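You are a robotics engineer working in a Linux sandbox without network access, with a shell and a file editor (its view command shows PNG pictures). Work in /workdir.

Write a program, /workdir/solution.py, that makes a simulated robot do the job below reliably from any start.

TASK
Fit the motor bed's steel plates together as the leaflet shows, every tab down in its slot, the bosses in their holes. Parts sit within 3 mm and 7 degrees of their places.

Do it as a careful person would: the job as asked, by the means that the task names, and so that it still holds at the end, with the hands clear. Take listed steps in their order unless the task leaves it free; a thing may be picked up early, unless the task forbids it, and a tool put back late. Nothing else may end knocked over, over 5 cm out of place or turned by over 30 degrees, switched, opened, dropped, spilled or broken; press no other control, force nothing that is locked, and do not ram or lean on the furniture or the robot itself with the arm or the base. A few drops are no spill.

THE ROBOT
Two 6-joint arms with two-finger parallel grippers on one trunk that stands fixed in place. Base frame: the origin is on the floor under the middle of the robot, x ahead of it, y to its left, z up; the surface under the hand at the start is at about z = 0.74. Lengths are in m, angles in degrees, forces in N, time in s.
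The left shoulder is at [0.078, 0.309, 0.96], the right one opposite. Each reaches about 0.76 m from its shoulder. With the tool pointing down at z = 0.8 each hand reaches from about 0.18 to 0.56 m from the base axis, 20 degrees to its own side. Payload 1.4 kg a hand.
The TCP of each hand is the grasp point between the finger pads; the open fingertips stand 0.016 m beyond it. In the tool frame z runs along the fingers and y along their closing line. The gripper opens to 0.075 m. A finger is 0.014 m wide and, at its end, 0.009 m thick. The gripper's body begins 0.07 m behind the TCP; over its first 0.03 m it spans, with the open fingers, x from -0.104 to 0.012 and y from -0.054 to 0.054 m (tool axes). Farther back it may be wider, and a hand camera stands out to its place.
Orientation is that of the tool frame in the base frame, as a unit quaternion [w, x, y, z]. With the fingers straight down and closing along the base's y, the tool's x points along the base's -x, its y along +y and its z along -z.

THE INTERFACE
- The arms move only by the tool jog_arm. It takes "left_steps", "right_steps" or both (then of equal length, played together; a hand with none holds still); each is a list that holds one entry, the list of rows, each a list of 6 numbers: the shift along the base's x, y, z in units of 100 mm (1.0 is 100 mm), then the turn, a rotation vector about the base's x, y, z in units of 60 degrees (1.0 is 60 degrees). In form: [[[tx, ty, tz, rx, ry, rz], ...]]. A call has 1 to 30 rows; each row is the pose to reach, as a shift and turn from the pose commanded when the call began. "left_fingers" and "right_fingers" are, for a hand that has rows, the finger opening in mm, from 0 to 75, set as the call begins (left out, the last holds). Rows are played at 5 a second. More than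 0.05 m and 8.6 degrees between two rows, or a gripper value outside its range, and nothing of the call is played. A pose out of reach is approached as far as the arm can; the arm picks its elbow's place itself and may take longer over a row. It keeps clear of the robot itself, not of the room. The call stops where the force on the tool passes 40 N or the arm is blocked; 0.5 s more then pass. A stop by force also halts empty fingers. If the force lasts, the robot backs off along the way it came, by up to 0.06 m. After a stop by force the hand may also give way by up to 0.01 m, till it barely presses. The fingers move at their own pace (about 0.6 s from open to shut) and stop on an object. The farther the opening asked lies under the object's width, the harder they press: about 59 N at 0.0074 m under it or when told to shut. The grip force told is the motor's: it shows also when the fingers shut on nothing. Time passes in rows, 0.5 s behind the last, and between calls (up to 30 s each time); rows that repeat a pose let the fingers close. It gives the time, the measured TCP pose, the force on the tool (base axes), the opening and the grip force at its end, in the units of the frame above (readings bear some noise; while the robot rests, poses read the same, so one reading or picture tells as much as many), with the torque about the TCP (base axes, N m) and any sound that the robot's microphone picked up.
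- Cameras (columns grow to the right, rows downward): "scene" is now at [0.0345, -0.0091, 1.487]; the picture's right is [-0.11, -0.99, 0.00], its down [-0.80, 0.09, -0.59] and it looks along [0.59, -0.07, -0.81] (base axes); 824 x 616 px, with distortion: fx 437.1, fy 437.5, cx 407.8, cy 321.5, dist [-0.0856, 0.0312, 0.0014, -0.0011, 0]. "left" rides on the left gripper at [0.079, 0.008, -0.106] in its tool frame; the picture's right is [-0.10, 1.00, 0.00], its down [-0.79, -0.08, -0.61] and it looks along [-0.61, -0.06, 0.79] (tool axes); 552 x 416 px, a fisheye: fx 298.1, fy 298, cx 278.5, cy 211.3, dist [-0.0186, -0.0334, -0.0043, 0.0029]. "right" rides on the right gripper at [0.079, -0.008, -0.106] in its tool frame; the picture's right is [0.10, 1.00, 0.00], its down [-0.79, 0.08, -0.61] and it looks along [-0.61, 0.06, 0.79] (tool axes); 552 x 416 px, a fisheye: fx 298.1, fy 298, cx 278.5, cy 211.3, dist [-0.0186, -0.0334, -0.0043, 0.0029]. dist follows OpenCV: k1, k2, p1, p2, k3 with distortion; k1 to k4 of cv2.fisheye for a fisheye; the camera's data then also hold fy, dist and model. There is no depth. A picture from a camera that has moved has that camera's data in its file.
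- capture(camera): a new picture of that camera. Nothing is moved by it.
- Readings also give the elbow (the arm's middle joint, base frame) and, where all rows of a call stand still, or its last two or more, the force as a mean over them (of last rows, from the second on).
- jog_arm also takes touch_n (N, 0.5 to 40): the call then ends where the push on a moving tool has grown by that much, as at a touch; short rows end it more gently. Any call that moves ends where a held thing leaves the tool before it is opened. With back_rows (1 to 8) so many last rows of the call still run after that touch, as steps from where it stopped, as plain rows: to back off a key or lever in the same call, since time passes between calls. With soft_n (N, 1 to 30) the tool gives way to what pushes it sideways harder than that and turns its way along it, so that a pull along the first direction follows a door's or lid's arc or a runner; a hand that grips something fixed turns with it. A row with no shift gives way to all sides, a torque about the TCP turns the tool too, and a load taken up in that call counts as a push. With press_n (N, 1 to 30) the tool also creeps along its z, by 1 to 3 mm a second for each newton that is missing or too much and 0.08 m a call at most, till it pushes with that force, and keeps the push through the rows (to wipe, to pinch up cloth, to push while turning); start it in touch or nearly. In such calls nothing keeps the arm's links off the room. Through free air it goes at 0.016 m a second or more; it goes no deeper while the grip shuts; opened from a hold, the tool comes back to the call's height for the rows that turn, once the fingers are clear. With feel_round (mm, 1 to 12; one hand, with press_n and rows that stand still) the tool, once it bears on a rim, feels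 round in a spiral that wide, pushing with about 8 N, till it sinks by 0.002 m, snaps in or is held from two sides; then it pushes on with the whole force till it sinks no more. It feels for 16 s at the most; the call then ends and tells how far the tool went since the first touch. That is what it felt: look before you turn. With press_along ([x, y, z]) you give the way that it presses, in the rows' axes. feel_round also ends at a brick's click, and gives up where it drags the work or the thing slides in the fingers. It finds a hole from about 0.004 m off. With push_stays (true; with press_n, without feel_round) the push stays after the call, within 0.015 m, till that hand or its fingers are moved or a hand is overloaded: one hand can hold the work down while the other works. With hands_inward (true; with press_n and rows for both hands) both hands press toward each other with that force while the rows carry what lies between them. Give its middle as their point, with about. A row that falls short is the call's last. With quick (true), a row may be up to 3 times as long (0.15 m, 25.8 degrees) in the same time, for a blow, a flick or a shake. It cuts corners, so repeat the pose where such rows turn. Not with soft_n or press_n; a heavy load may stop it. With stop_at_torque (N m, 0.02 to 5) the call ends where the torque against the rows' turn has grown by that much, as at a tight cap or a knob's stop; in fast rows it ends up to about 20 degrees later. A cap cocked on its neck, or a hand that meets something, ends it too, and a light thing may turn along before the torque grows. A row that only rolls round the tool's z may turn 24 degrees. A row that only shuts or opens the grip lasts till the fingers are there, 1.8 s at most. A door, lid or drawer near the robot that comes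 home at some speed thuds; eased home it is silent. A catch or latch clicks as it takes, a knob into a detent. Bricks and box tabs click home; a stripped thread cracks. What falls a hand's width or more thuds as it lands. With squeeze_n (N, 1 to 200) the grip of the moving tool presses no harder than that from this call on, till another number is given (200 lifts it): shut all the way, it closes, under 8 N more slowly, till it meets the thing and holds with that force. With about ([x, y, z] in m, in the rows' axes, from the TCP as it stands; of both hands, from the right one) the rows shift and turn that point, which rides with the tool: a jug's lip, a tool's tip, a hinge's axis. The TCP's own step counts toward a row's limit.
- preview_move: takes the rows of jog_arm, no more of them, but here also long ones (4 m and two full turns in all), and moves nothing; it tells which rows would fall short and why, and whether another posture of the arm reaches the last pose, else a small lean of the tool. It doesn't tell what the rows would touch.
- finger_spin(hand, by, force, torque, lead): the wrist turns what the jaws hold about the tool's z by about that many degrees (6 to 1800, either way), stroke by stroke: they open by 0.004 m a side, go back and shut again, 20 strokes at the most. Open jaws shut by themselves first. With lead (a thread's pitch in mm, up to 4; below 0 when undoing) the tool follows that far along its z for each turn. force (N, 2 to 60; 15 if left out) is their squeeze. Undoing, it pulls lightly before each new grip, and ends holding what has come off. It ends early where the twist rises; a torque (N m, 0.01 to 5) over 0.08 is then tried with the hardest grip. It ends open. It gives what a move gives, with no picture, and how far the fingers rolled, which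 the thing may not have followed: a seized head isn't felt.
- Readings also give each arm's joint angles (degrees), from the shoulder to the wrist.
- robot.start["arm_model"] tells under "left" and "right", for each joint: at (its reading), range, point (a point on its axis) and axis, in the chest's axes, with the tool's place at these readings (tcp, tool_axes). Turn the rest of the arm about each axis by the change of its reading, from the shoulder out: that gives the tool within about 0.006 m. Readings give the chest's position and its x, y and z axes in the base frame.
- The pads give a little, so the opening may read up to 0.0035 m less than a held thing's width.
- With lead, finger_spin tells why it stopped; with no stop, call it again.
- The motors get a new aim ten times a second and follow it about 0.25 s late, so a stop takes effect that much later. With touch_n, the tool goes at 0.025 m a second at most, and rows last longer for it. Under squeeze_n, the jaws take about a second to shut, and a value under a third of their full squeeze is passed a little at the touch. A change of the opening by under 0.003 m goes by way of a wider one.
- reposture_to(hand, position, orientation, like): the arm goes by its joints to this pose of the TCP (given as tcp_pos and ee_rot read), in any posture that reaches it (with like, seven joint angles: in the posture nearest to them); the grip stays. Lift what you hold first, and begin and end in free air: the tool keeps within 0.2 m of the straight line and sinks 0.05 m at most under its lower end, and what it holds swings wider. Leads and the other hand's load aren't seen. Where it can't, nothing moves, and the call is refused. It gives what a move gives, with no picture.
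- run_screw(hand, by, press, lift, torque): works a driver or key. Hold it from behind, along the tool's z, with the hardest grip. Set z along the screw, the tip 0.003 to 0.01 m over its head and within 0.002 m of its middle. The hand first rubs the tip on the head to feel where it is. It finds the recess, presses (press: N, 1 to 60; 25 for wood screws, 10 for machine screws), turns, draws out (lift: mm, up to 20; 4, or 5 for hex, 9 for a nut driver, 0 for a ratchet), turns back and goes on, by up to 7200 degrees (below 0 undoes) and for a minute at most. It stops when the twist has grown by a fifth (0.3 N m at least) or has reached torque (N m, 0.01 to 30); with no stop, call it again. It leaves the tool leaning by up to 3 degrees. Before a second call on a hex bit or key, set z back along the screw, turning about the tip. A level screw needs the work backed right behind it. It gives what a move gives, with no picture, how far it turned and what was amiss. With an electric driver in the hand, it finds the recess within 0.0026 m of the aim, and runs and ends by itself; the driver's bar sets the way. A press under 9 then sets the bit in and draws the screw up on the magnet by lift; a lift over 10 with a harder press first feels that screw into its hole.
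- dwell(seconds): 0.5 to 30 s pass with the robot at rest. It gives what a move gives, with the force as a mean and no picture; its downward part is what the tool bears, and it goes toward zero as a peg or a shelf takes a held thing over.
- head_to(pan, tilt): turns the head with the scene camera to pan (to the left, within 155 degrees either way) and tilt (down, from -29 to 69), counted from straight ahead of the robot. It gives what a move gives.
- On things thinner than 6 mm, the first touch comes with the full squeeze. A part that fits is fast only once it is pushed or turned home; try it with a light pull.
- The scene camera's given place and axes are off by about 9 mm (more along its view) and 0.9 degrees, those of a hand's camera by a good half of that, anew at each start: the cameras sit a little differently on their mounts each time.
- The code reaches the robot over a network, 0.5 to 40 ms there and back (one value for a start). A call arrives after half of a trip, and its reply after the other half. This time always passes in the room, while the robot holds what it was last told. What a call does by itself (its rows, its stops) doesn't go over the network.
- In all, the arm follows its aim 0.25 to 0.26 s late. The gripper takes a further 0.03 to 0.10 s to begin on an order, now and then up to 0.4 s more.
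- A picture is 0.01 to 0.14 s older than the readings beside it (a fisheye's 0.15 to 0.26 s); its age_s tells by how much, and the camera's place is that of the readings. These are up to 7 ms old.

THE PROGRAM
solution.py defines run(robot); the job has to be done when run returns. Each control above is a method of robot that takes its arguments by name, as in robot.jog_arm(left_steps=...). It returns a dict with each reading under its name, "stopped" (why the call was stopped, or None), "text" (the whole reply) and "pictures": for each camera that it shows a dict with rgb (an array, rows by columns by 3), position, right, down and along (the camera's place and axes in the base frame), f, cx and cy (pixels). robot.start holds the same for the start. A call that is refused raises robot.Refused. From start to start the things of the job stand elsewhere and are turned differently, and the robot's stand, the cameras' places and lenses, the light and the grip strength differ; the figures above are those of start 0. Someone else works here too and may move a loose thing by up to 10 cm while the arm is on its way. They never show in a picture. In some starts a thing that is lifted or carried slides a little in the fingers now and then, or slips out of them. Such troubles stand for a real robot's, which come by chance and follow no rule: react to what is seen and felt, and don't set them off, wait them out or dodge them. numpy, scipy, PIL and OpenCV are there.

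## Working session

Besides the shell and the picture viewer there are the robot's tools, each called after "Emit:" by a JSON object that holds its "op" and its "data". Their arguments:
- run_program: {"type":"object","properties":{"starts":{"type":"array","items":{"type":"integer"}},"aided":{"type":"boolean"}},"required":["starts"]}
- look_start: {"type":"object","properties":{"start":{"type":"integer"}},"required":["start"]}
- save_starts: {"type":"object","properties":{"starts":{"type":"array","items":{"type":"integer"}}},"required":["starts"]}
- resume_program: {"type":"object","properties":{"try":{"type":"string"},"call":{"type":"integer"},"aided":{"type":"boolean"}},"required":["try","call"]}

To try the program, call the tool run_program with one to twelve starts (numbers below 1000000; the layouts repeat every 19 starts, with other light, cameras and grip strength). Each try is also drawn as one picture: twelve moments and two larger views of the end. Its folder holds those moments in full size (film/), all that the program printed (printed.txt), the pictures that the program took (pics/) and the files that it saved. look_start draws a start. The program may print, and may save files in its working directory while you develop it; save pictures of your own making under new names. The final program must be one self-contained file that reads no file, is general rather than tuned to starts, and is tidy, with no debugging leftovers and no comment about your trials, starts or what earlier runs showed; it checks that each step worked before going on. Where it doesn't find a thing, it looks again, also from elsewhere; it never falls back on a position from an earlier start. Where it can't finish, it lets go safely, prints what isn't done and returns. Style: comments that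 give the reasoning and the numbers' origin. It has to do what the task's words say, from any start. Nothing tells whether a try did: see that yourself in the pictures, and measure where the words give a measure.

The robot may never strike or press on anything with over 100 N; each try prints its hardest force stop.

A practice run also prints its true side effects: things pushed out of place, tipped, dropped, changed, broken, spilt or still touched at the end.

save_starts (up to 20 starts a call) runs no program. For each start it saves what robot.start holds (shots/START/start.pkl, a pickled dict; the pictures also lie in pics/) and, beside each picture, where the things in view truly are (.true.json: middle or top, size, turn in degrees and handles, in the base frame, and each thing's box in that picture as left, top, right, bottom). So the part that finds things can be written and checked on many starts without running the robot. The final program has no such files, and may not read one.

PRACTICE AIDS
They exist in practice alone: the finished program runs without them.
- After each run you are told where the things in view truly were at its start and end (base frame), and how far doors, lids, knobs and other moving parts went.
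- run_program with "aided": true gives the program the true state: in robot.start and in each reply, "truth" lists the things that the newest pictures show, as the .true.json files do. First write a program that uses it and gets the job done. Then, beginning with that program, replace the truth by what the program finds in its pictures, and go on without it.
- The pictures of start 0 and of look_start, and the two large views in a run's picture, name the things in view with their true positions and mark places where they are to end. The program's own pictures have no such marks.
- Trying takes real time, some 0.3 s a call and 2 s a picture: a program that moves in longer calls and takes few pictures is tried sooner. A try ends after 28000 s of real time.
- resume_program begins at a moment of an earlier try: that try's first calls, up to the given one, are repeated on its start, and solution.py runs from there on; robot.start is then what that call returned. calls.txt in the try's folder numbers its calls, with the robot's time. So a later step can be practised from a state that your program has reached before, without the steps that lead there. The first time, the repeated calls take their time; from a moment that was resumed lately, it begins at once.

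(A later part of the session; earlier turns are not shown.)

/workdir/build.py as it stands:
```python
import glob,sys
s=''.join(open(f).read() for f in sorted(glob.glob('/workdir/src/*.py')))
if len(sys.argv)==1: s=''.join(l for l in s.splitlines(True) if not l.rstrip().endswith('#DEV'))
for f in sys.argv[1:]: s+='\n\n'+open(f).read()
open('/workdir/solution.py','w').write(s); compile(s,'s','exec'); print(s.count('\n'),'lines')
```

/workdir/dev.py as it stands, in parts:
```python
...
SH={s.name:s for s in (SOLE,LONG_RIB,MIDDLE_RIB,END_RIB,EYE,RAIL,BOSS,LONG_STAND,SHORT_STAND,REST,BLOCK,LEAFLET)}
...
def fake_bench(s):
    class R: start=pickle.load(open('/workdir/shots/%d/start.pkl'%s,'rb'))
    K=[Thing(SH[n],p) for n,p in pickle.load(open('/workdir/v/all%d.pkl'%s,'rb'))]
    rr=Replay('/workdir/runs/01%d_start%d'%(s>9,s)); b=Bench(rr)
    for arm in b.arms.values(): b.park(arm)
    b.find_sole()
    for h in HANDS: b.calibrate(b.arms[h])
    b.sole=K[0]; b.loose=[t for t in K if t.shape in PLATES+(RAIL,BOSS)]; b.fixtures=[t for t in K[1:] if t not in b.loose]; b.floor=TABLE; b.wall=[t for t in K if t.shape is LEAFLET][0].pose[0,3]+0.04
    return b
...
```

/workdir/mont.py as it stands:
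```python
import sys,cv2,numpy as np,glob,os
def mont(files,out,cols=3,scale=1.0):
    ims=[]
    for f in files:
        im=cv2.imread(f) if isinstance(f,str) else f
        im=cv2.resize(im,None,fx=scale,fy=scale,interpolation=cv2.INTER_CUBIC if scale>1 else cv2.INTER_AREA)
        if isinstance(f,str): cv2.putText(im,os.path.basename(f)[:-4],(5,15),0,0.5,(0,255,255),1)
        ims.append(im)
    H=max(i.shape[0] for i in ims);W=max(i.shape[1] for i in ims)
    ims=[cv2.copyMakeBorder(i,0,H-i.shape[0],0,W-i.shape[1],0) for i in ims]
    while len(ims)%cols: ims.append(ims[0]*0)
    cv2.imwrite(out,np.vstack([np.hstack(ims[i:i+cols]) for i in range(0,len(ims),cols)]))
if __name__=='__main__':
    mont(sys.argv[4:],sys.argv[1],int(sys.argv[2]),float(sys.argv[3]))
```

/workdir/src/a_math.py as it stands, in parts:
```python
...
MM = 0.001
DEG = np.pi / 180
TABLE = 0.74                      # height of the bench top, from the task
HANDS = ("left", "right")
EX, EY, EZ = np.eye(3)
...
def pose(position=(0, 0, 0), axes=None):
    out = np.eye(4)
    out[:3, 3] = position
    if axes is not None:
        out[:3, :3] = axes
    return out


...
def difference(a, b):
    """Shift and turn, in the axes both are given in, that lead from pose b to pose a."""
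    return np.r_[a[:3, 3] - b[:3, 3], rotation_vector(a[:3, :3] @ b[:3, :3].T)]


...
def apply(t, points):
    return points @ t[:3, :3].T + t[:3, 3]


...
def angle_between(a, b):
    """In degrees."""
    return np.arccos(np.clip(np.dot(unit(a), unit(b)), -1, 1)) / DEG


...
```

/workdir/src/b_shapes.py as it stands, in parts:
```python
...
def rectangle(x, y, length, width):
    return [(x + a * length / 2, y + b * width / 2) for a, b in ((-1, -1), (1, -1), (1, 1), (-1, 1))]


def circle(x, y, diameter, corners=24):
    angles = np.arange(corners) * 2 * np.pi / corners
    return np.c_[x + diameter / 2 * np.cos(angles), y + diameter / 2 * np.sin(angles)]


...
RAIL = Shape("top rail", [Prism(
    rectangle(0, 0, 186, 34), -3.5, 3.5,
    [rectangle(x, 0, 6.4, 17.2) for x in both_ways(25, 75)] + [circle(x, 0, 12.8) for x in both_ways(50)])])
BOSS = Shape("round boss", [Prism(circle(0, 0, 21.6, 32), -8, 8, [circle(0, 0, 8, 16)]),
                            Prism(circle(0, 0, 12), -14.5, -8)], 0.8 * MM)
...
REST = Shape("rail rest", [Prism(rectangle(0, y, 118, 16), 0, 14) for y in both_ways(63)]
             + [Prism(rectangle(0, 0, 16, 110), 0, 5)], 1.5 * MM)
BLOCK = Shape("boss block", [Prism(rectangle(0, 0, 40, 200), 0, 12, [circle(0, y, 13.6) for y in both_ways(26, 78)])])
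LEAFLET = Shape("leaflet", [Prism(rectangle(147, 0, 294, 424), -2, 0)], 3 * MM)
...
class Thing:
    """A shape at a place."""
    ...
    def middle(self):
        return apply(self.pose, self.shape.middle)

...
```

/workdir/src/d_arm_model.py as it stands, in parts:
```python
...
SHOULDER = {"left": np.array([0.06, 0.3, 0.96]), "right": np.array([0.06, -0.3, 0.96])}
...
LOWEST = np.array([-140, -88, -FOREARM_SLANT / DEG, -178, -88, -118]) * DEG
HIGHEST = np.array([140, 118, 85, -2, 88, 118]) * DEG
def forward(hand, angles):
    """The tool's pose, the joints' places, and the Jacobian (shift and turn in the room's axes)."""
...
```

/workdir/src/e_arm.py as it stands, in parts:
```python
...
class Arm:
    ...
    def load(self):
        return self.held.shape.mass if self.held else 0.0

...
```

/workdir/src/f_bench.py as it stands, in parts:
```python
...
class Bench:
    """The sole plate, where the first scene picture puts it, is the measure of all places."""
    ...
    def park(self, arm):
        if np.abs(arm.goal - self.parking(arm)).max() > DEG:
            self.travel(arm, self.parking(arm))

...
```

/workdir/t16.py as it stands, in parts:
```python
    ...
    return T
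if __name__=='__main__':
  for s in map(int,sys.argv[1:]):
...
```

```bash
cd /workdir && grep -v '^[0-9]*     [a-z].*misfit' runs/020_start12/trace.txt | cut -c1-170; cat runs/020_start12/printed.txt
```

```text
118 checkpoint 118 t 309.10 wall 0 cpu 3
118 PLAN square middle rib left 1.25 [9.42 0.00 -54.43 0.00 -20.00 0.00]
122 check square middle rib [0.15 -0.40 -0.01 -0.18 -0.37 0.08] 0.81 178
124 take left square middle rib miss [-1.19 0.14 -0.64 0.04 0.19 -0.02]
126 width 4.50
127 watch (70 -50 0 0.30) 140.26
134 held (1 1) [0.17 -0.00 -0.92 -0.00 0.55 0.16] 0.70 321 sd [0.09 0.14 0.16 0.00 0.13 0.18] drift [1.61 0.40 -0.44 0.01 0.08 0.02]
134   high [1.04 0.05 68.55 0.15 0.59 -0.12] goal [0.000 0.000 0.000]
139 held (1 1) [0.01 0.05 -0.13 0.00 -0.10 -0.05] 0.73 320 sd [0.09 0.14 0.15 0.00 0.12 0.17] drift [1.03 0.02 -0.31 0.07 0.03 0.02]
139   seen [-0.50 -0.27 59.57 0.02 -0.06 0.03]
140   press [-0.000 -0.000 -0.000] -> [-0.28 -1.40 44.91 -0.34 -0.09 -0.00]
141   press [-0.000 -0.000 -0.000] -> [0.18 1.02 29.12 -0.08 0.13 0.14]
142   press [-0.000 -0.000 -0.000] -> [0.64 0.82 13.98 0.15 0.28 0.15]
143   press [-0.00 -0.00 -4.00] -> [-0.50 1.40 -0.76 0.36 0.12 0.21]
145 let go, spring [0.77 0.20 0.49 -0.14 -0.14 0.18]
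148 FITTED square middle rib [-0.12 0.59 -0.18 0.14 -0.09 0.10] 0.79 304
148 checkpoint 146 t 382.40 wall 110 cpu 12
148 PLAN square middle rib left 1.26 [9.42 0.00 -54.43 0.00 -20.00 0.00]
152 check square middle rib [0.35 -0.21 -0.02 -0.04 -0.32 0.12] 0.80 177
154 take left square middle rib miss [-1.44 0.62 -0.70 -0.09 0.08 0.00]
156 width 4.40
157 watch (110 -50 0 0.30) 161.75
163 held (1 1) [-0.45 0.27 -1.16 0.00 0.35 -0.11] 0.71 337 sd [0.09 0.15 0.14 0.00 0.13 0.19] drift [0.39 -0.16 -0.02 -0.03 0.07 -0.08]
163   high [-1.05 0.30 68.35 0.12 0.57 -0.25] goal [0.000 0.000 0.000]
168 held (1 1) [-0.05 0.10 -0.04 -0.00 -0.08 -0.17] 0.69 331 sd [0.09 0.15 0.14 0.00 0.12 0.19] drift [0.39 -0.18 -0.14 0.02 0.07 -0.01]
168   seen [0.46 0.25 58.96 -0.01 -0.12 0.09]
169   press [-0.000 -0.000 -0.000] -> [-0.45 -0.35 44.19 -0.18 -0.03 -0.12]
170   press [-0.000 -0.000 -0.000] -> [-0.46 -0.00 29.14 -0.16 0.05 -0.15]
171   press [-0.000 -0.000 -0.000] -> [-0.56 0.67 14.45 0.22 0.16 0.20]
172   press [-0.00 -0.00 -4.00] -> [-0.96 1.11 -0.15 0.17 0.05 0.41]
174 let go, spring [0.77 0.09 0.50 -0.03 0.00 0.14]
177 FITTED square middle rib [-0.44 0.90 0.06 0.32 -0.15 0.01] 0.77 305
177 checkpoint 175 t 450.50 wall 217 cpu 20
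177 PLAN sloped end rib left 1.26 [9.42 0.00 -54.43 0.00 -20.00 0.00]
181 check sloped end rib [0.32 -0.84 -0.04 -0.68 -0.43 0.15] 0.77 174
183 take left sloped end rib miss [0.69 0.71 1.01 -0.13 -0.10 -0.13]
185 width 4.30
187 watch (70 -50 0 0.30) 168.19
194 held (1 1) [-0.84 0.06 -2.00 0.00 0.07 0.00] 0.67 373 sd [0.09 0.12 0.14 0.00 0.11 0.14] drift [-0.46 -0.86 0.06 0.01 0.01 -0.10]
194   high [-0.35 -1.06 70.85 0.01 0.32 -0.18] goal [0.000 0.000 0.000]
199 held (1 1) [0.08 -0.05 -0.09 0.00 0.09 0.07] 0.67 368 sd [0.09 0.12 0.14 0.00 0.11 0.14] drift [-0.06 -0.60 0.01 0.06 0.07 -0.06]
199   seen [0.71 0.01 58.76 0.05 -0.00 0.02]
200   press [-0.000 -0.000 -0.000] -> [0.79 -0.13 45.88 -0.18 -0.22 0.39]
201   press [-0.000 -0.000 -0.000] -> [-0.42 -0.49 29.99 -0.10 -0.12 0.19]
202   press [-0.000 -0.000 -0.000] -> [-1.09 -0.48 16.30 -0.21 -0.10 0.28]
203   press [-0.00 -0.00 -4.00] -> [-1.36 0.09 -0.54 0.03 0.02 0.23]
205 let go, spring [0.97 0.39 0.52 0.08 0.00 0.05]
208 FITTED sloped end rib [-0.14 0.28 -0.11 0.34 -0.10 0.13] 0.75 353
208 checkpoint 206 t 527.40 wall 330 cpu 29
208 PLAN sloped end rib left 1.26 [9.42 0.00 -54.43 0.00 -20.00 0.00]
212 check sloped end rib [0.78 -0.29 0.06 0.11 -0.53 0.12] 0.76 178
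214 take left sloped end rib miss [-1.41 -0.31 -0.56 -0.39 0.17 0.41]
216 width 4.60
217 watch (70 -50 0 0.30) 168.57
223 held (1 1) [-0.59 0.04 -0.71 0.00 0.35 0.05] 0.70 368 sd [0.09 0.12 0.14 0.00 0.11 0.14] drift [-0.47 -0.29 -0.26 -0.30 0.04 -0.27]
223   high [-0.84 -0.22 67.96 -0.30 0.41 -0.40] goal [0.000 0.000 0.000]
230 held (1 1) [-0.06 -0.04 0.02 -0.00 -0.04 0.01] 0.69 365 sd [0.09 0.12 0.14 0.00 0.11 0.13] drift [-0.09 0.43 -0.55 -0.26 0.07 -0.17]
230   seen [-0.31 1.61 58.64 0.10 0.02 0.13]
231   press [-0.000 -0.000 -0.000] -> [0.03 -1.22 43.38 -0.06 -0.08 -0.06]
232   press [-0.000 -0.000 -0.000] -> [-0.42 -1.13 27.66 -0.25 -0.20 0.03]
233   press [-0.000 -0.000 -0.000] -> [-0.71 0.43 10.82 0.07 -0.17 -0.04]
234   press [-0.00 -0.00 -4.00] -> [-1.81 0.68 6.32 0.53 -0.13 -0.16]
235   press [-0.00 -0.00 -6.00] -> [-1.28 0.68 -0.60 0.47 0.13 -0.04]
237 let go, spring [0.49 -0.00 -0.09 0.04 -0.05 0.02]
240 FITTED sloped end rib [-0.15 0.49 -0.75 -0.53 0.15 -0.11] 0.71 296
240 checkpoint 238 t 605.10 wall 451 cpu 37
240 PLAN lifting eye right 0.42 [0.00 0.00 -49.00 0.00 0.00 0.00]
243 check lifting eye [0.23 -0.34 0.16 -0.02 -0.08 0.12] 0.64 107
245 take right lifting eye miss [0.14 -0.63 0.76 0.06 0.01 -0.01]
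247 width 4.00
248 watch (70 -30 0 0.36) 62.45
254 held (1 1) [-0.72 -0.23 -0.37 -0.00 0.26 0.01] 0.73 164 sd [0.48 0.15 0.36 0.00 0.84 0.35] drift [0.05 -0.24 0.28 -0.10 0.05 0.01]
254   high [1.34 -0.81 19.04 -0.15 0.55 -0.16] goal [0.000 0.000 0.000]
256   hover want [0.64 0.36 11.15 6.00 -4.00 0.00] read [0.64 0.40 10.91 5.84 -4.04 0.04]
258 held (1 1) [0.03 0.01 -0.05 0.00 0.02 0.07] 0.69 144 sd [0.25 0.15 0.29 0.00 0.42 0.36] drift [0.03 -0.16 0.15 -0.08 0.03 0.14]
258   seen [0.57 0.48 10.84 5.86 -4.03 0.10]
259   press [0.00 0.00 -3.50] -> [-0.17 -0.40 8.17 5.78 -4.11 -0.00]
260   press [-3.50 -3.50 -3.50] -> [-4.31 -4.79 7.35 5.05 -3.57 0.05]
261   press [-3.50 -3.50 -6.30] -> [-3.37 -5.81 7.30 5.23 -3.79 -0.00]
262   press [-3.50 -3.50 -6.30] -> [-3.23 -5.71 7.10 5.12 -3.46 -0.15]
263   press [-3.50 -3.50 -6.30] -> [-3.22 -5.79 7.04 5.14 -3.61 -0.00]
263   stuck
265 held (1 1) [0.18 0.23 0.20 -0.00 -0.43 0.13] 0.72 142 sd [0.48 0.15 0.38 0.00 0.92 0.36] drift [1.62 2.60 0.56 0.49 -0.32 0.08]
265   seen [-0.89 -2.16 7.41 5.74 -4.40 -0.20]
270 held (1 1) [0.07 -0.21 -0.22 0.00 -0.20 0.07] 0.71 169 sd [0.47 0.15 0.35 0.00 0.84 0.35] drift [0.35 -0.11 0.08 0.03 0.02 -0.03]
270   high [-1.27 -3.41 18.90 -0.45 0.12 -0.11] goal [0.000 0.000 0.000]
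275   hover want [0.64 0.36 11.15 6.00 -4.00 0.00] read [0.44 0.14 11.10 6.09 -3.98 0.14]
277 held (1 1) [0.08 -0.15 0.07 -0.00 0.17 0.04] 0.69 144 sd [0.25 0.15 0.29 0.00 0.42 0.36] drift [-0.28 0.00 -0.10 -0.12 0.03 0.08]
277   seen [-0.47 -0.03 10.79 5.92 -3.79 0.23]
278   press [0.00 0.00 -3.50] -> [-1.08 -0.49 6.41 5.87 -3.92 -0.05]
279   press [-3.50 -3.50 -3.50] -> [-3.36 -4.49 4.93 5.58 -3.58 -0.17]
280   press [-3.50 -3.50 -6.30] -> [-2.52 -5.13 1.41 5.43 -3.55 -0.45]
281   press [-0.00 -0.00 -4.00] -> [0.01 -0.95 -0.28 0.30 0.01 -0.30]
283 let go, spring [0.31 -0.32 0.21 0.12 -0.01 -0.14]
286 FITTED lifting eye [0.05 -0.73 -0.05 -0.31 0.23 0.04] 0.72 225
286 checkpoint 284 t 707.50 wall 595 cpu 46
286 PLAN lifting eye right 0.48 [1.74 0.00 -49.97 0.00 -10.00 0.00]
290 check lifting eye [0.26 -0.45 -0.11 -0.99 -0.07 -0.58] 0.67 116
292 take right lifting eye miss [-0.55 0.68 -0.14 -0.04 -0.05 -0.06]
294 width 3.70
295 watch (70 -50 0 0.30) 84.26
302 held (1 1) [-0.82 -0.12 -1.19 0.00 -0.06 -0.03] 0.72 222 sd [0.31 0.16 0.20 0.00 0.56 0.34] drift [0.05 -0.57 0.45 0.02 0.02 -0.00]
302   high [0.43 -0.81 20.45 -0.24 -0.00 0.12] goal [0.000 0.000 0.000]
307   hover want [0.64 0.36 11.15 6.00 -4.00 0.00] read [-0.18 -1.12 11.34 5.81 -3.87 0.17]
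309 held (1 1) [0.12 0.03 -0.11 0.00 0.08 -0.21] 0.71 223 sd [0.21 0.16 0.19 0.00 0.35 0.35] drift [0.15 -0.22 0.46 -0.03 0.00 0.11]
309   seen [-0.23 -0.84 11.49 5.72 -3.81 0.49]
310   press [0.00 0.00 -3.50] -> [-0.17 -1.42 2.53 5.80 -3.78 -0.43]
311   press [-0.00 -0.00 -4.00] -> [0.44 -0.55 -0.12 0.27 0.05 -0.47]
313 let go, spring [1.51 0.28 -0.35 0.28 -0.08 -0.09]
316 FITTED lifting eye [-0.22 -0.17 0.17 -0.37 0.69 -0.41] 0.72 289
316 checkpoint 314 t 783.10 wall 710 cpu 57
316 PLAN top rail left 1.89 [3.42 0.00 -14.43 0.00 -20.00 0.00]
320 check top rail [0.44 -0.61 -1.07 0.19 -0.18 0.15] 0.89 295
322 take left top rail miss [0.26 -0.96 0.43 -0.01 -0.09 0.08]
324 width 33.40
325 watch (90 -30 0 0.36) 139.93
331 held (1 1) [-0.22 -0.24 -1.98 0.00 -0.09 0.18] 0.80 587 sd [0.05 0.06 0.11 0.00 0.08 0.06] drift [0.90 -0.26 -0.61 0.08 0.22 0.01]
331   high [0.82 1.31 18.42 -0.35 2.88 -0.14] goal [-0.676 -0.322 -0.020]
338 held (1 1) [0.02 -0.02 -0.01 0.00 0.00 0.05] 0.82 584 sd [0.05 0.06 0.10 0.00 0.08 0.06] drift [0.64 -0.34 -0.54 0.09 0.18 -0.07]
338   seen [0.30 0.34 14.17 0.20 2.99 -0.03]
339   press [-0.00 -0.00 -4.00] -> [-1.51 -2.41 4.46 -0.20 1.17 0.14]
340   press [-0.00 -0.00 -6.00] -> [-1.49 -2.06 4.59 -0.72 1.94 0.02]
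341   press [-0.83 -1.44 -6.00] -> [-0.56 -2.51 -0.89 -0.31 2.20 0.02]
343 let go, spring [0.88 -0.20 0.37 -0.19 -0.35 0.13]
346 FITTED top rail [-0.40 0.12 -0.40 1.49 -0.04 -0.09] 0.72 507
346 checkpoint 344 t 864.30 wall 809 cpu 68
346 PLAN top rail right 11.87 [-48.26 0.00 -13.97 0.00 -10.00 0.00]
351 check top rail [3.18 0.03 -0.55 0.17 0.01 -0.21] 0.83 278
353 take right top rail miss [-1.36 -1.02 1.01 -0.10 0.03 -0.32]
355 width 33.70
357 watch (90 -50 -30 0.36) 91.39
364 held (1 1) [0.73 -0.05 -0.80 -0.00 -0.78 -0.22] 0.73 474 sd [0.07 0.08 0.11 0.00 0.10 0.07] drift [-0.75 0.65 -0.04 -0.14 -0.14 -0.05]
364   high [-0.04 -0.33 18.59 -0.21 2.23 0.30] goal [0.450 -0.043 -0.135]
371 held (1 1) [0.02 0.04 0.09 0.00 -0.22 -0.03] 0.76 477 sd [0.07 0.07 0.11 0.00 0.10 0.07] drift [0.16 -0.15 0.21 -0.10 -0.09 -0.12]
371   seen [-0.93 0.36 13.20 0.22 2.81 0.07]
372   press [-0.00 -0.00 -4.00] -> [2.98 0.95 5.04 -0.17 -0.42 0.41]
373   press [-0.00 -0.00 -6.00] -> [3.73 0.39 6.32 0.56 1.04 0.12]
374   press [-0.83 -1.44 -6.00] -> [4.82 -4.17 6.79 -0.81 1.57 -0.11]
375   press [-1.67 -2.89 -6.00] -> [4.95 -6.72 7.01 -1.00 1.87 0.00]
376   press [-2.50 -4.33 -6.00] -> [-13.19 -7.57 9.66 -1.06 5.39 -0.82]
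376   stuck
378 held (1 1) [1.06 0.01 -0.28 0.00 -5.62 -0.05] 0.80 466 sd [0.08 0.07 0.11 0.00 0.11 0.07] drift [-2.24 -0.01 1.01 -0.24 -0.06 0.02]
378   seen [-12.96 -5.32 6.02 -1.12 -0.08 -0.57]
383 held (1 1) [0.08 -0.05 -0.13 -0.00 -0.06 0.05] 0.79 479 sd [0.07 0.07 0.11 0.00 0.11 0.07] drift [-0.09 0.91 0.33 -0.00 -0.19 -0.10]
383   high [1.44 -1.96 18.34 -0.23 2.74 -0.25] goal [0.450 -0.043 -0.135]
388 held (1 1) [0.05 0.03 -0.09 0.00 0.04 -0.05] 0.79 482 sd [0.07 0.07 0.11 0.00 0.11 0.07] drift [0.20 0.77 0.27 0.02 -0.11 -0.05]
388   seen [0.39 -0.48 13.62 0.16 2.94 0.23]
389   press [-0.00 -0.00 -4.00] -> [4.67 -0.18 4.87 -0.16 -0.55 0.50]
390   press [-0.00 -0.00 -6.00] -> [5.58 0.30 5.64 0.31 0.46 0.03]
391   press [-0.83 -1.44 -6.00] -> [5.14 -3.64 6.39 -0.59 1.13 -0.01]
392   press [-1.67 -2.89 -6.00] -> [-0.57 -1.90 1.70 -0.09 2.96 -0.24]
393   press [-0.00 -0.00 -4.00] -> [0.08 0.22 -0.44 -0.26 0.33 0.17]
395 let go, spring [-1.21 -0.89 0.05 -0.31 0.02 0.08]
398 FITTED top rail [-0.52 0.41 -0.23 -0.14 0.01 0.29] 0.82 454
398 checkpoint 396 t 1011.20 wall 1065 cpu 85
398 PLAN round boss right 0.75 [0.00 0.00 -10.50 0.00 0.00 0.00]
402 check round boss [0.83 -0.89 -0.22 -0.05 -0.04 -0.00] 0.79 110
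404 take right round boss miss [-0.12 -1.80 0.04 0.18 -0.07 -0.02]
406 width 20.50
408 watch (30 -50 -30 0.36) 30.46
413 held (1 1) [0.25 -0.26 0.33 -0.00 -1.80 0.01] 0.76 141 sd [0.27 0.12 0.34 0.00 0.68 0.40] drift [-0.44 0.76 0.25 -0.04 0.13 0.14]
413   high [-1.00 -1.39 18.47 -0.15 -1.90 0.07] goal [-1.04 0.13 -0.31]
417   hover want [0.16 -1.13 9.76 8.91 1.29 0.00] read [0.39 -0.93 10.03 8.90 1.33 -0.04]
419 held (1 1) [0.02 0.04 -0.04 0.00 -0.03 -0.00] 0.66 140 sd [0.21 0.13 0.26 0.00 0.41 0.40] drift [-0.10 0.08 0.41 -0.09 0.13 0.08]
419   seen [1.12 -0.97 10.25 8.86 1.24 -0.10]
420   press [0.00 0.00 -3.50] -> [1.23 -3.09 1.29 8.40 1.04 -0.24]
421   press [-0.00 -0.00 -4.00] -> [0.64 -0.76 -0.20 -0.55 -0.23 -0.12]
423 let go, spring [0.51 -0.83 0.71 0.19 0.00 0.00]
426 FITTED round boss [0.22 -0.71 0.07 0.31 -1.65 -0.01] 0.82 170
426 checkpoint 424 t 1085.50 wall 1154 cpu 98
426 PLAN round boss right 1.01 [2.59 0.00 -11.77 0.00 -15.00 0.00]
429 check round boss [-0.32 0.72 -0.51 0.36 -0.30 0.00] 0.59 120
431 take right round boss miss [-1.07 -0.93 0.77 0.05 0.16 -0.07]
433 width 20.50
434 watch (10 -50 -30 0.36) 25.92
435 TROUBLE the left arm stopped: out of reach
the left arm stopped: out of reach
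Traceback (most recent call last):
  File "solution.py", line 1862, in persist
    recover(bench, trouble)
    ~~~~~~~^^^^^^^^^^^^^^^^
  File "solution.py", line 1840, in recover
    raise RuntimeError('still holding')
RuntimeError: still holding
```

View /workdir/runs/020_start12/film.png

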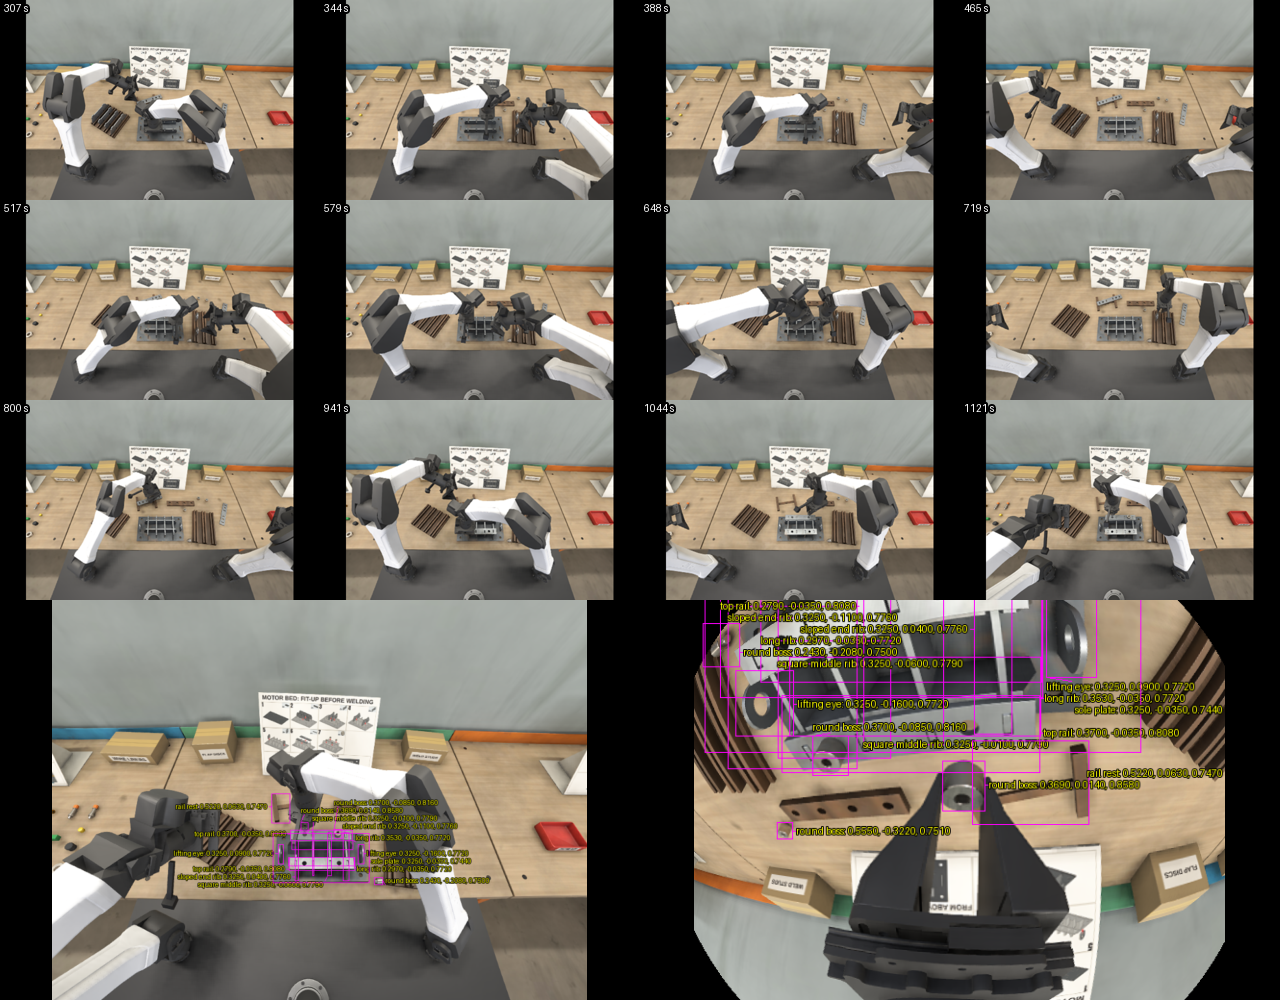

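```bash
cd /workdir && python3 - <<'E'
import pickle
L=pickle.load(open('runs/020_start12/log.pkl','rb'))
for i in (316,317): print(i,L[i][0],list(L[i][1]),L[i][2]['text'][:900])
E
grep  '^[0-9]*     [a-z].*misfit' runs/020_start12/trace.txt | tail -42 | cut -c1-150
```

```text
316 jog_arm ['right_steps'] time: 1110.8
left_tcp_pos: [0.219, 0.5499, 0.96]
left_ee_rot: [0.086, -0.258, 0.962, 0.02]
left_ft_force: [0.5, -1.9, -0.9]
left_mean force: [-0.71, -1.72, -0.83]
left_moment: [0.01, -0.02, 0.01]
left_gripper_width: 0.075
left_grip_force: 0.1
left_joint angles: [-56.4, 5.6, 0.0, 102.3, 63.1, 85.3, -26.1]
left_elbow: [0.0848, 0.3387, 1.2253]
right_tcp_pos: [0.3675, 0.0085, 0.8733]
right_ee_rot: [0.106, 0.106, 0.988, -0.031]
right_ft_force: [1.7, 0.3, -0.4]
right_mean force: [0.88, 0.51, -0.89]
right_moment: [0.05, 0.0, 0.01]
right_gripper_width: 0.0205
right_grip_force: 51.8
right_joint angles: [44.8, 40.1, 0.0, 73.5, 61.4, 101.7, 56.5]
right_elbow: [0.1956, -0.1648, 1.1607]
right joints allow a turn about the tool's z of: [60.0, -180.0]
chest position: [0.0001, -0.0, 0.9598]
chest axes: [[1.0, 0.0, 0.0], [0.0, 1.0, 0.0], [0.0, 0.0, 1.0]]
head pan, tilt: [0.1, 57.9]
317 jog_arm ['left_steps', 'left_fingers'] time: 1120.0
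left_tcp_pos: [0.2733, 0.2525, 0.9644]
left_ee_rot: [0.369, 0.046, 0.928, 0.01]
left_ft_force: [1.3, 1.4, 2.0]
left_moment: [0.04, 0.11, -0.04]
left_gripper_width: 0.075
left_grip_force: 0.0
left_joint angles: [20.5, -43.2, 0.0, 142.8, 38.8, 103.0, 9.8]
left_elbow: [-0.0907, 0.351, 1.1515]
left hand out of reach, approached as far as the arm can: row 13 (row 13: the arm would meet the robot's body; short by 0.018 m and 4.0 degrees)
right_tcp_pos: [0.3672, 0.0087, 0.8736]
right_ee_rot: [0.106, 0.105, 0.988, -0.031]
right_ft_force: [1.2, 0.3, -0.3]
right_moment: [0.03, -0.01, 0.01]
right_gripper_width: 0.0205
right_grip_force: 52.2
right_joint angles: [44.8, 40.1, 0.0, 73.5, 61.4, 101.7, 56.5]
right_elbow: [0.1956, -0.1648, 1.1607]
left joints allow a turn about the tool's z of: [0.0, -120.0]
chest position: [0.0001, -0.0, 0.9598]
chest axes: [[1.0, 0.0, 0.0], [0.0, 1.0, 0.0],
286     square middle rib [-0.52 0.61 -0.51 -0.12 -0.01 -0.04] 0.87 299 misfit -0.50
286     sloped end rib [-0.12 0.45 -0.34 0.24 -0.01 0.02] 0.80 360 misfit -0.32
286     sloped end rib [-0.27 0.26 -0.23 -0.03 -0.05 -0.07] 0.75 136 misfit -0.16
286     lifting eye [0.09 -0.55 -0.02 -0.15 0.15 0.14] 0.70 151 misfit 0.05
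316     long rib [0.00 0.36 -0.30 0.10 0.14 -0.14] 0.78 241 misfit -0.05
316     long rib [0.17 0.19 -0.71 0.30 -0.00 0.11] 0.77 265 misfit -0.69
316     square middle rib [-0.20 0.03 -0.24 -0.63 0.08 -0.21] 0.77 234 misfit -0.13
316     square middle rib [-0.12 0.01 -0.48 -0.38 -0.17 -0.06] 0.78 259 misfit -0.28
316     sloped end rib [-0.29 0.03 0.18 -1.20 -0.41 0.13] 0.69 132 misfit 0.78
316     sloped end rib [-0.02 0.34 -0.12 -0.11 -0.15 -0.01] 0.76 371 misfit 0.09
316     lifting eye [0.09 0.04 -1.16 -0.26 0.10 -0.01] 0.77 17 misfit 0.05
316     lifting eye [-0.06 -0.17 0.17 -0.40 0.32 -0.28] 0.72 196 misfit 0.32
346     long rib [0.09 0.03 -0.77 -0.51 0.21 -0.14] 0.86 142 misfit -0.40
346     long rib [-0.22 -0.14 -0.96 -0.46 0.24 0.00] 0.85 269 misfit -0.53
346     square middle rib [-0.09 -0.07 -0.40 -0.66 0.22 0.10] 0.78 236 misfit -0.13
346     square middle rib [-0.02 0.17 -0.16 -0.48 0.10 0.17] 0.78 255 misfit -0.03
346     sloped end rib [-0.14 0.90 -0.26 0.41 0.19 -0.06] 0.73 259 misfit 0.01
346     sloped end rib [0.08 0.28 -0.51 -0.18 -0.18 0.30] 0.80 195 misfit -0.26
346     lifting eye [0.30 0.09 -0.33 0.12 -0.16 0.13] 0.79 127 misfit -0.26
346     lifting eye [0.14 0.03 -0.30 -0.29 0.15 0.02] 0.85 20 misfit 0.32
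346     top rail [-1.04 -0.21 -0.46 1.30 -0.07 -0.09] 0.72 503 misfit 0.03
398     long rib [0.19 0.32 -0.31 0.16 0.27 -0.11] 0.78 145 misfit 0.17
398     long rib [0.10 -0.12 -0.92 -0.63 -0.01 -0.18] 0.78 165 misfit -0.86
398     square middle rib [-0.24 -0.08 -0.50 -0.55 0.13 -0.13] 0.78 204 misfit -0.34
398     square middle rib [-0.26 0.78 -0.33 0.18 0.00 -0.28] 0.76 230 misfit -0.32
398     sloped end rib [-0.40 0.10 -0.20 -0.34 0.26 0.10] 0.72 65 misfit 0.17
398     sloped end rib [-0.07 0.36 -0.26 -0.17 -0.01 -0.00] 0.73 265 misfit -0.24
398     lifting eye [0.05 -0.01 -0.17 -0.26 0.07 -0.01] 0.63 23 misfit -0.26
398     lifting eye [-0.13 -0.22 -0.43 -0.21 -0.09 0.21] 0.85 129 misfit -0.38
398     top rail [-0.97 -0.31 -0.51 0.02 0.11 -0.11] 0.86 519 misfit -0.32
398     top rail [-0.07 0.37 -0.37 -0.13 0.00 0.29] 0.83 449 misfit -0.33
426     long rib [0.20 0.24 -0.83 0.32 -0.00 0.01] 0.79 180 misfit -0.81
426     long rib [0.35 -0.01 -0.13 -0.48 0.22 -0.03] 0.90 102 misfit 0.27
426     square middle rib [-0.44 0.45 -0.44 -0.01 0.19 -0.18] 0.79 212 misfit -0.23
426     square middle rib [-0.66 0.15 -0.37 -0.51 0.05 0.08] 0.79 155 misfit -0.29
426     sloped end rib [-0.12 0.05 -0.18 -0.27 0.13 -0.27] 0.79 180 misfit 0.01
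426     sloped end rib [-0.05 0.21 -0.67 -0.02 -0.36 0.40] 0.84 104 misfit -0.18
426     lifting eye [0.09 -0.54 -0.43 -0.31 0.15 0.11] 0.80 137 misfit -0.35
426     lifting eye [0.03 0.09 -0.33 -0.50 0.04 0.06] 0.88 22 misfit -0.38
426     top rail [-0.93 -0.49 -0.26 -0.72 0.08 -0.19] 0.83 591 misfit 0.08
426     top rail [-0.02 0.26 -0.29 -1.12 0.02 0.30] 0.82 486 misfit 0.08
426     round boss [-0.57 -0.56 -0.59 0.28 -1.84 -0.02] 0.80 87 misfit -0.24
```

```bash
cd /workdir && cat > t30.py <<'E'
exec(open('dev.py').read())
def topmap(things,title,k=560):
    im=np.full((int(0.78*k),int(1.2*k),3),255,np.uint8)
    P=lambda p:np.c_[(0.6-p[:,1])*k,(0.95-p[:,0])*k]
    for h in HANDS:
        for r,c in ((0.55,(200,230,200)),(0.65,(200,200,240)),(0.75,(220,220,220))): cv2.circle(im,tuple(P(SHOULDER[h][None])[0].astype(int)),int(r*k),c,1,cv2.LINE_AA)
    for t in things:
        c={RAIL:(200,0,0),BOSS:(0,0,255),REST:(0,120,200),BLOCK:(0,120,200)}.get(t.shape,(90,90,90))
        p=apply(t.pose,t.shape.points)
        if t.shape is LEAFLET: p=p[p[:,2]<0.80]
        for q in P(p): cv2.circle(im,tuple(np.rint(q).astype(int)),0,c,-1)
        if t.shape in (RAIL,BOSS): cv2.putText(im,'%d/%d'%((t.middle[2]-TABLE)/MM,min(angle_between(t.pose[:3,2],EZ),180-angle_between(t.pose[:3,2],EZ)*(t.shape is RAIL))),tuple((P(t.middle[None])[0]+[8,-8]).astype(int)),0,0.4,(0,130,0),1,cv2.LINE_AA)
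    cv2.putText(im,title,(5,20),0,0.7,(0,0,0),2); cv2.rectangle(im,(0,0),(im.shape[1]-1,im.shape[0]-1),(0,0,0)); return im
if __name__=='__main__':
  for name,L in (('a',[0,1,2,3,5,7]),('b',[9,11,13,15,16,18]),('c',[4,6,8,10,14,17])):
    ims=[topmap([Thing(SH[n],p) for n,p in pickle.load(open('v/all%d.pkl'%s,'rb'))],str(s)) for s in L]
    cv2.imwrite('v/map%s.png'%name,np.vstack([np.hstack(ims[i:i+2]) for i in (0,2,4)]))
E
python3 t30.py
```

```text
(no output)
```

View /workdir/v/mapa.png

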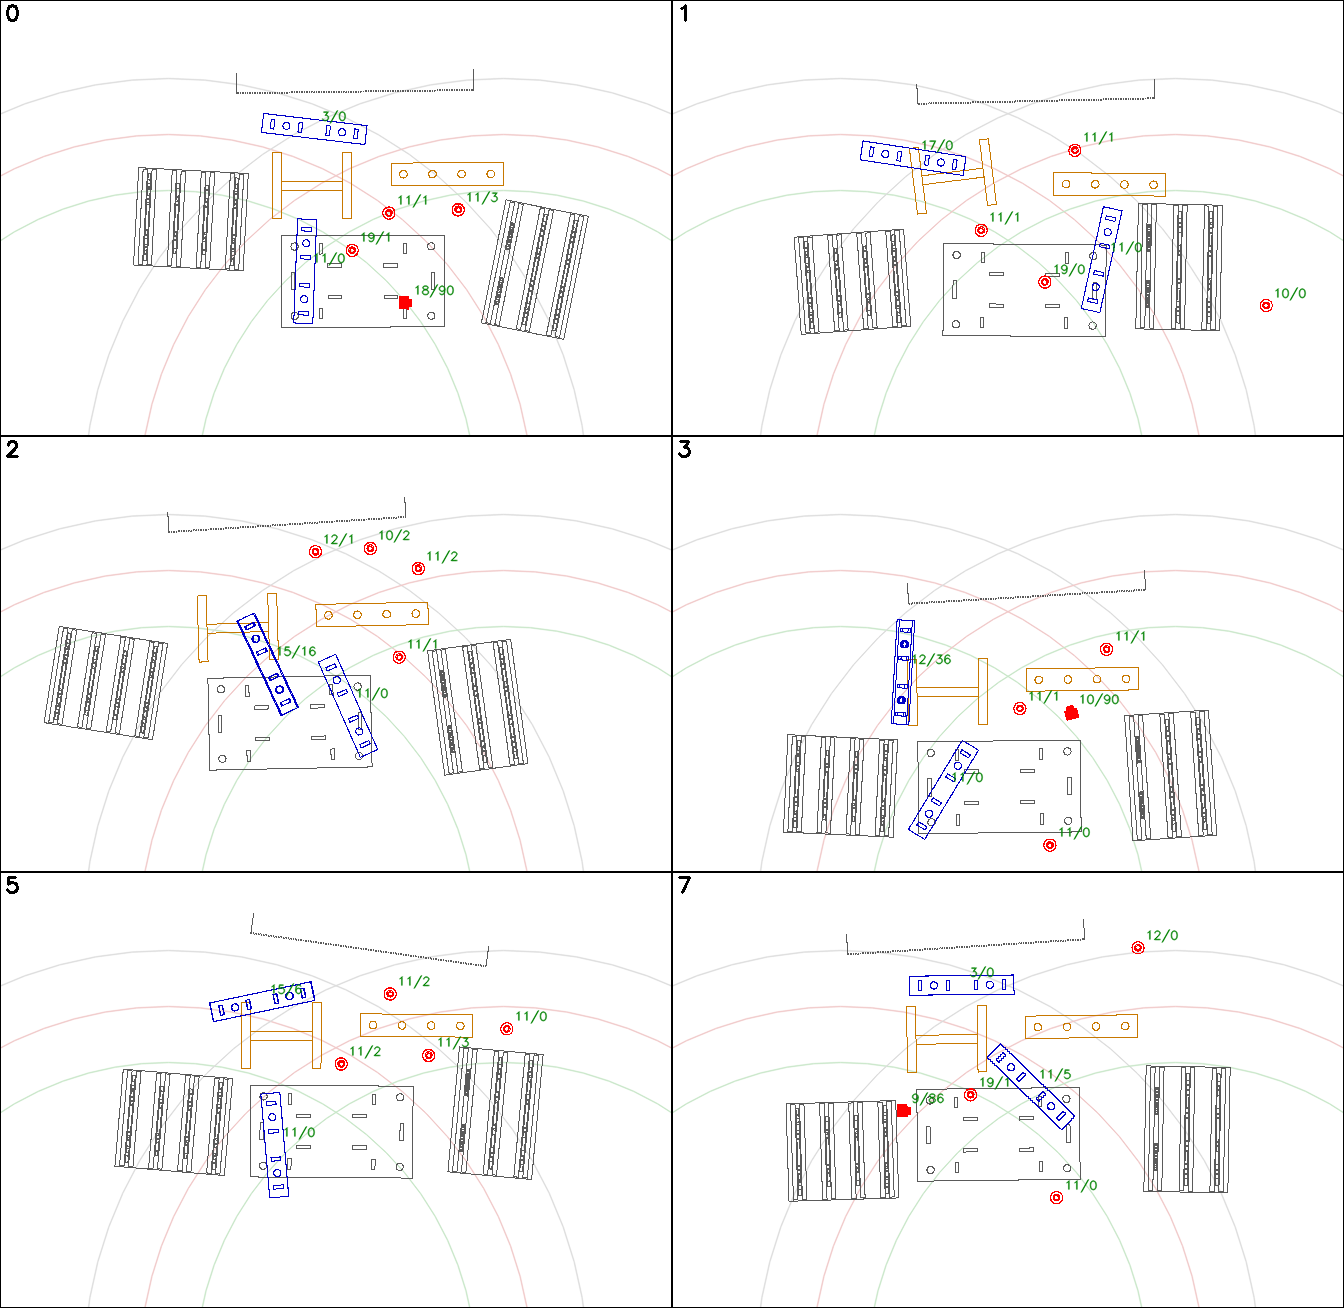

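View /workdir/v/mapb.png

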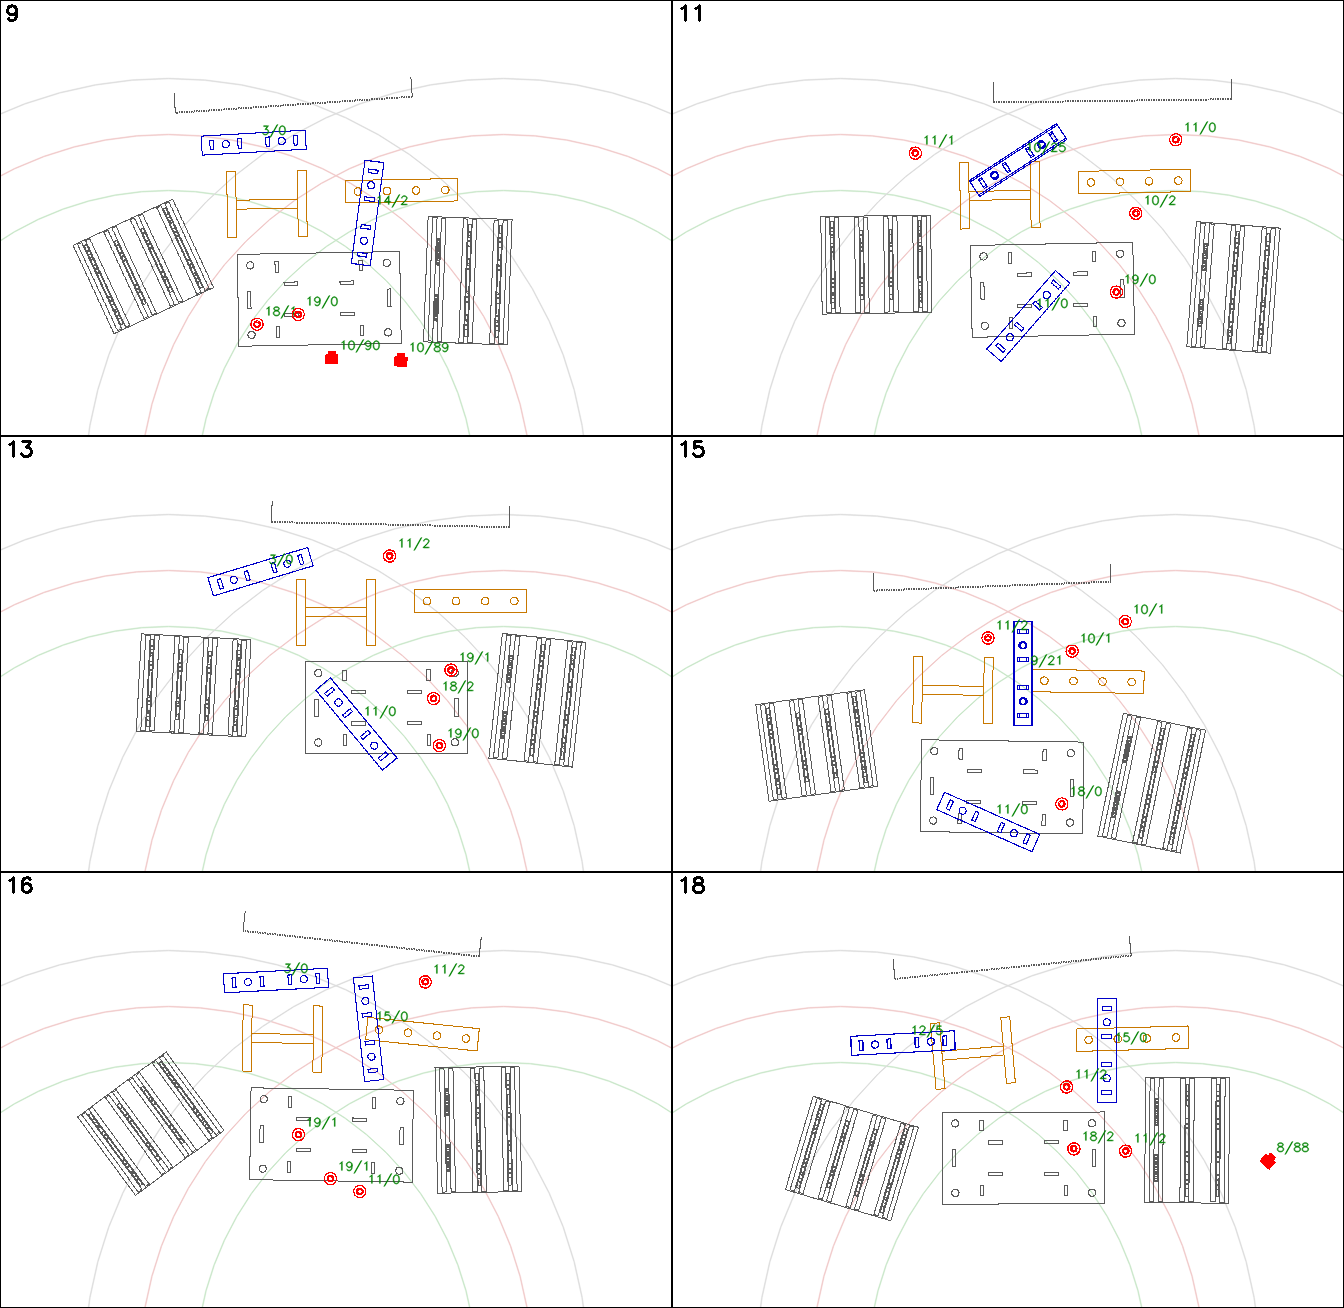

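```bash
cd /workdir && for d in runs/011_start1? runs/016_*; do echo $d $(stat -c '%w | %y' $d/log.pkl | cut -c12-19,50-57) $(stat -c %y $d/film.png | cut -c12-19) $(tail -1 $d/calls.txt); done; grep checkpoint runs/016_*/trace.txt; nproc
```

```text
runs/011_start10 08:26:0508:26:05 00:00:00 41 98.5 s jog_arm
runs/011_start11 08:25:3008:25:30 00:00:00 39 90.7 s jog_arm
runs/011_start12 08:26:0608:26:06 00:00:00 42 101.8 s jog_arm
runs/011_start13 08:25:5008:25:50 00:00:00 38 87.7 s jog_arm
runs/011_start14 08:25:5508:25:55 00:00:00 42 99.5 s jog_arm
runs/011_start15 08:25:3908:25:39 00:00:00 42 98.2 s jog_arm
runs/011_start16 08:25:2108:25:21 00:00:00 38 85.9 s jog_arm
runs/011_start17 08:26:1608:26:17 00:00:00 37 88.7 s jog_arm
runs/011_start18 08:25:3708:25:37 00:00:00 41 99.9 s jog_arm
runs/016_start12 10:16:0410:16:04 00:00:00 81 216.1 s reposture_to
runs/016_start8 10:15:4810:15:48 00:00:00 77 208.5 s reposture_to
runs/016_start12/trace.txt:42 checkpoint 42 t 98.80
runs/016_start12/trace.txt:69 checkpoint 68 t 185.40
runs/016_start8/trace.txt:40 checkpoint 40 t 96.30
runs/016_start8/trace.txt:69 checkpoint 68 t 194.30
2
```

```bash
cd /workdir && cat > e9.py <<'E'
def run(robot):
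    b=Bench(robot); out=[]
    for arm in b.arms.values(): b.park(arm)
    arm=b.arms['left']; rng=np.random.default_rng(1); o=forward('left',arm.aim)[0]
    while len(out)<420:
        q=rng.uniform(LOWEST+np.array([30,10,8,60,20,5])*DEG,HIGHEST-np.array([30,10,1,2,20,5])*DEG)
        t=forward('left',q)[0]
        if not(0.05<t[0,3]<0.5 and -0.15<t[1,3]<0.7 and 0.76<t[2,3]<1.15 and t[2,2]<-0.3): continue
        Q=[arm.aim+(q-arm.aim)*k/30 for k in range(1,31)]
        rows=np.array([difference(forward('left',a)[0],o) for a in Q])
        if np.linalg.norm(rows[:,3:],axis=1).max()>170*DEG: continue
        try: r=robot.preview_move(left_steps=[(rows/np.repeat([0.1,60*DEG],3)).tolist()])['text']
        except robot.Refused as e: r='REF '+str(e)
        out.append((Q,r))
    pickle.dump(out,open('prev.pkl','wb'))
E
python3 build.py rec.py e9.py
```

```text
1979 lines
```

Emit:
{"op": "run_program", "data": {"starts": [12]}}

```text
start 12: the program ran to its end; ended at 30 s after 424 calls; force stops 0; side effects: none; picture: runs/021_start12/film.png
truly, at the start (base frame, m): square middle rib middle [0.393, 0.317, 0.779], turned -29.0 degrees; long rib middle [0.332, -0.317, 0.78], turned -9.0 degrees; sloped end rib middle [0.418, 0.362, 0.783], turned -29.0 degrees; lifting eye middle [0.291, -0.255, 0.78], turned -9.0 degrees; top rail middle [0.327, -0.032, 0.751], turned -173.0 degrees; square middle rib middle [0.367, 0.272, 0.779], turned -29.0 degrees; long rib middle [0.323, -0.372, 0.78], turned -9.0 degrees; sloped end rib middle [0.342, 0.226, 0.783], turned -29.0 degrees; lifting eye middle [0.39, -0.271, 0.78], turned -9.0 degrees; top rail middle [0.536, 0.039, 0.757], turned -68.0 degrees; round boss middle [0.539, -0.38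, 0.751], turned 153.0 degrees; round boss middle [0.555, -0.322, 0.751], turned 129.0 degrees; round boss middle [0.243, -0.208, 0.75], turned 2.0 degrees; round boss middle [0.331, -0.091, 0.759], turned -61.0 degrees; sole plate middle [0.325, -0.035, 0.744], turned -90.0 degrees; long plate stand middle [0.332, -0.317, 0.753], turned -99.0 degrees
truly, at the end (base frame, m): square middle rib middle [0.393, 0.317, 0.779], turned -29.0 degrees; long rib middle [0.332, -0.317, 0.78], turned -9.0 degrees; sloped end rib middle [0.418, 0.362, 0.783], turned -29.0 degrees; lifting eye middle [0.291, -0.255, 0.78], turned -9.0 degrees; top rail middle [0.327, -0.032, 0.751], turned -173.0 degrees; square middle rib middle [0.367, 0.272, 0.779], turned -29.0 degrees; long rib middle [0.323, -0.372, 0.78], turned -9.0 degrees; sloped end rib middle [0.342, 0.226, 0.783], turned -29.0 degrees; lifting eye middle [0.39, -0.271, 0.78], turned -9.0 degrees; top rail middle [0.536, 0.039, 0.757], turned -68.0 degrees; round boss middle [0.539, -0.38, 0.751], turned 153.0 degrees; round boss middle [0.555, -0.322, 0.751], turned 129.0 degrees; round boss middle [0.243, -0.208, 0.75], turned 2.0 degrees; round boss middle [0.331, -0.091, 0.759], turned -61.0 degrees; long plate stand middle [0.332, -0.317, 0.753], turned -99.0 degrees; short plate stand middle [0.38, 0.294, 0.753], turned -119.0 degrees
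```

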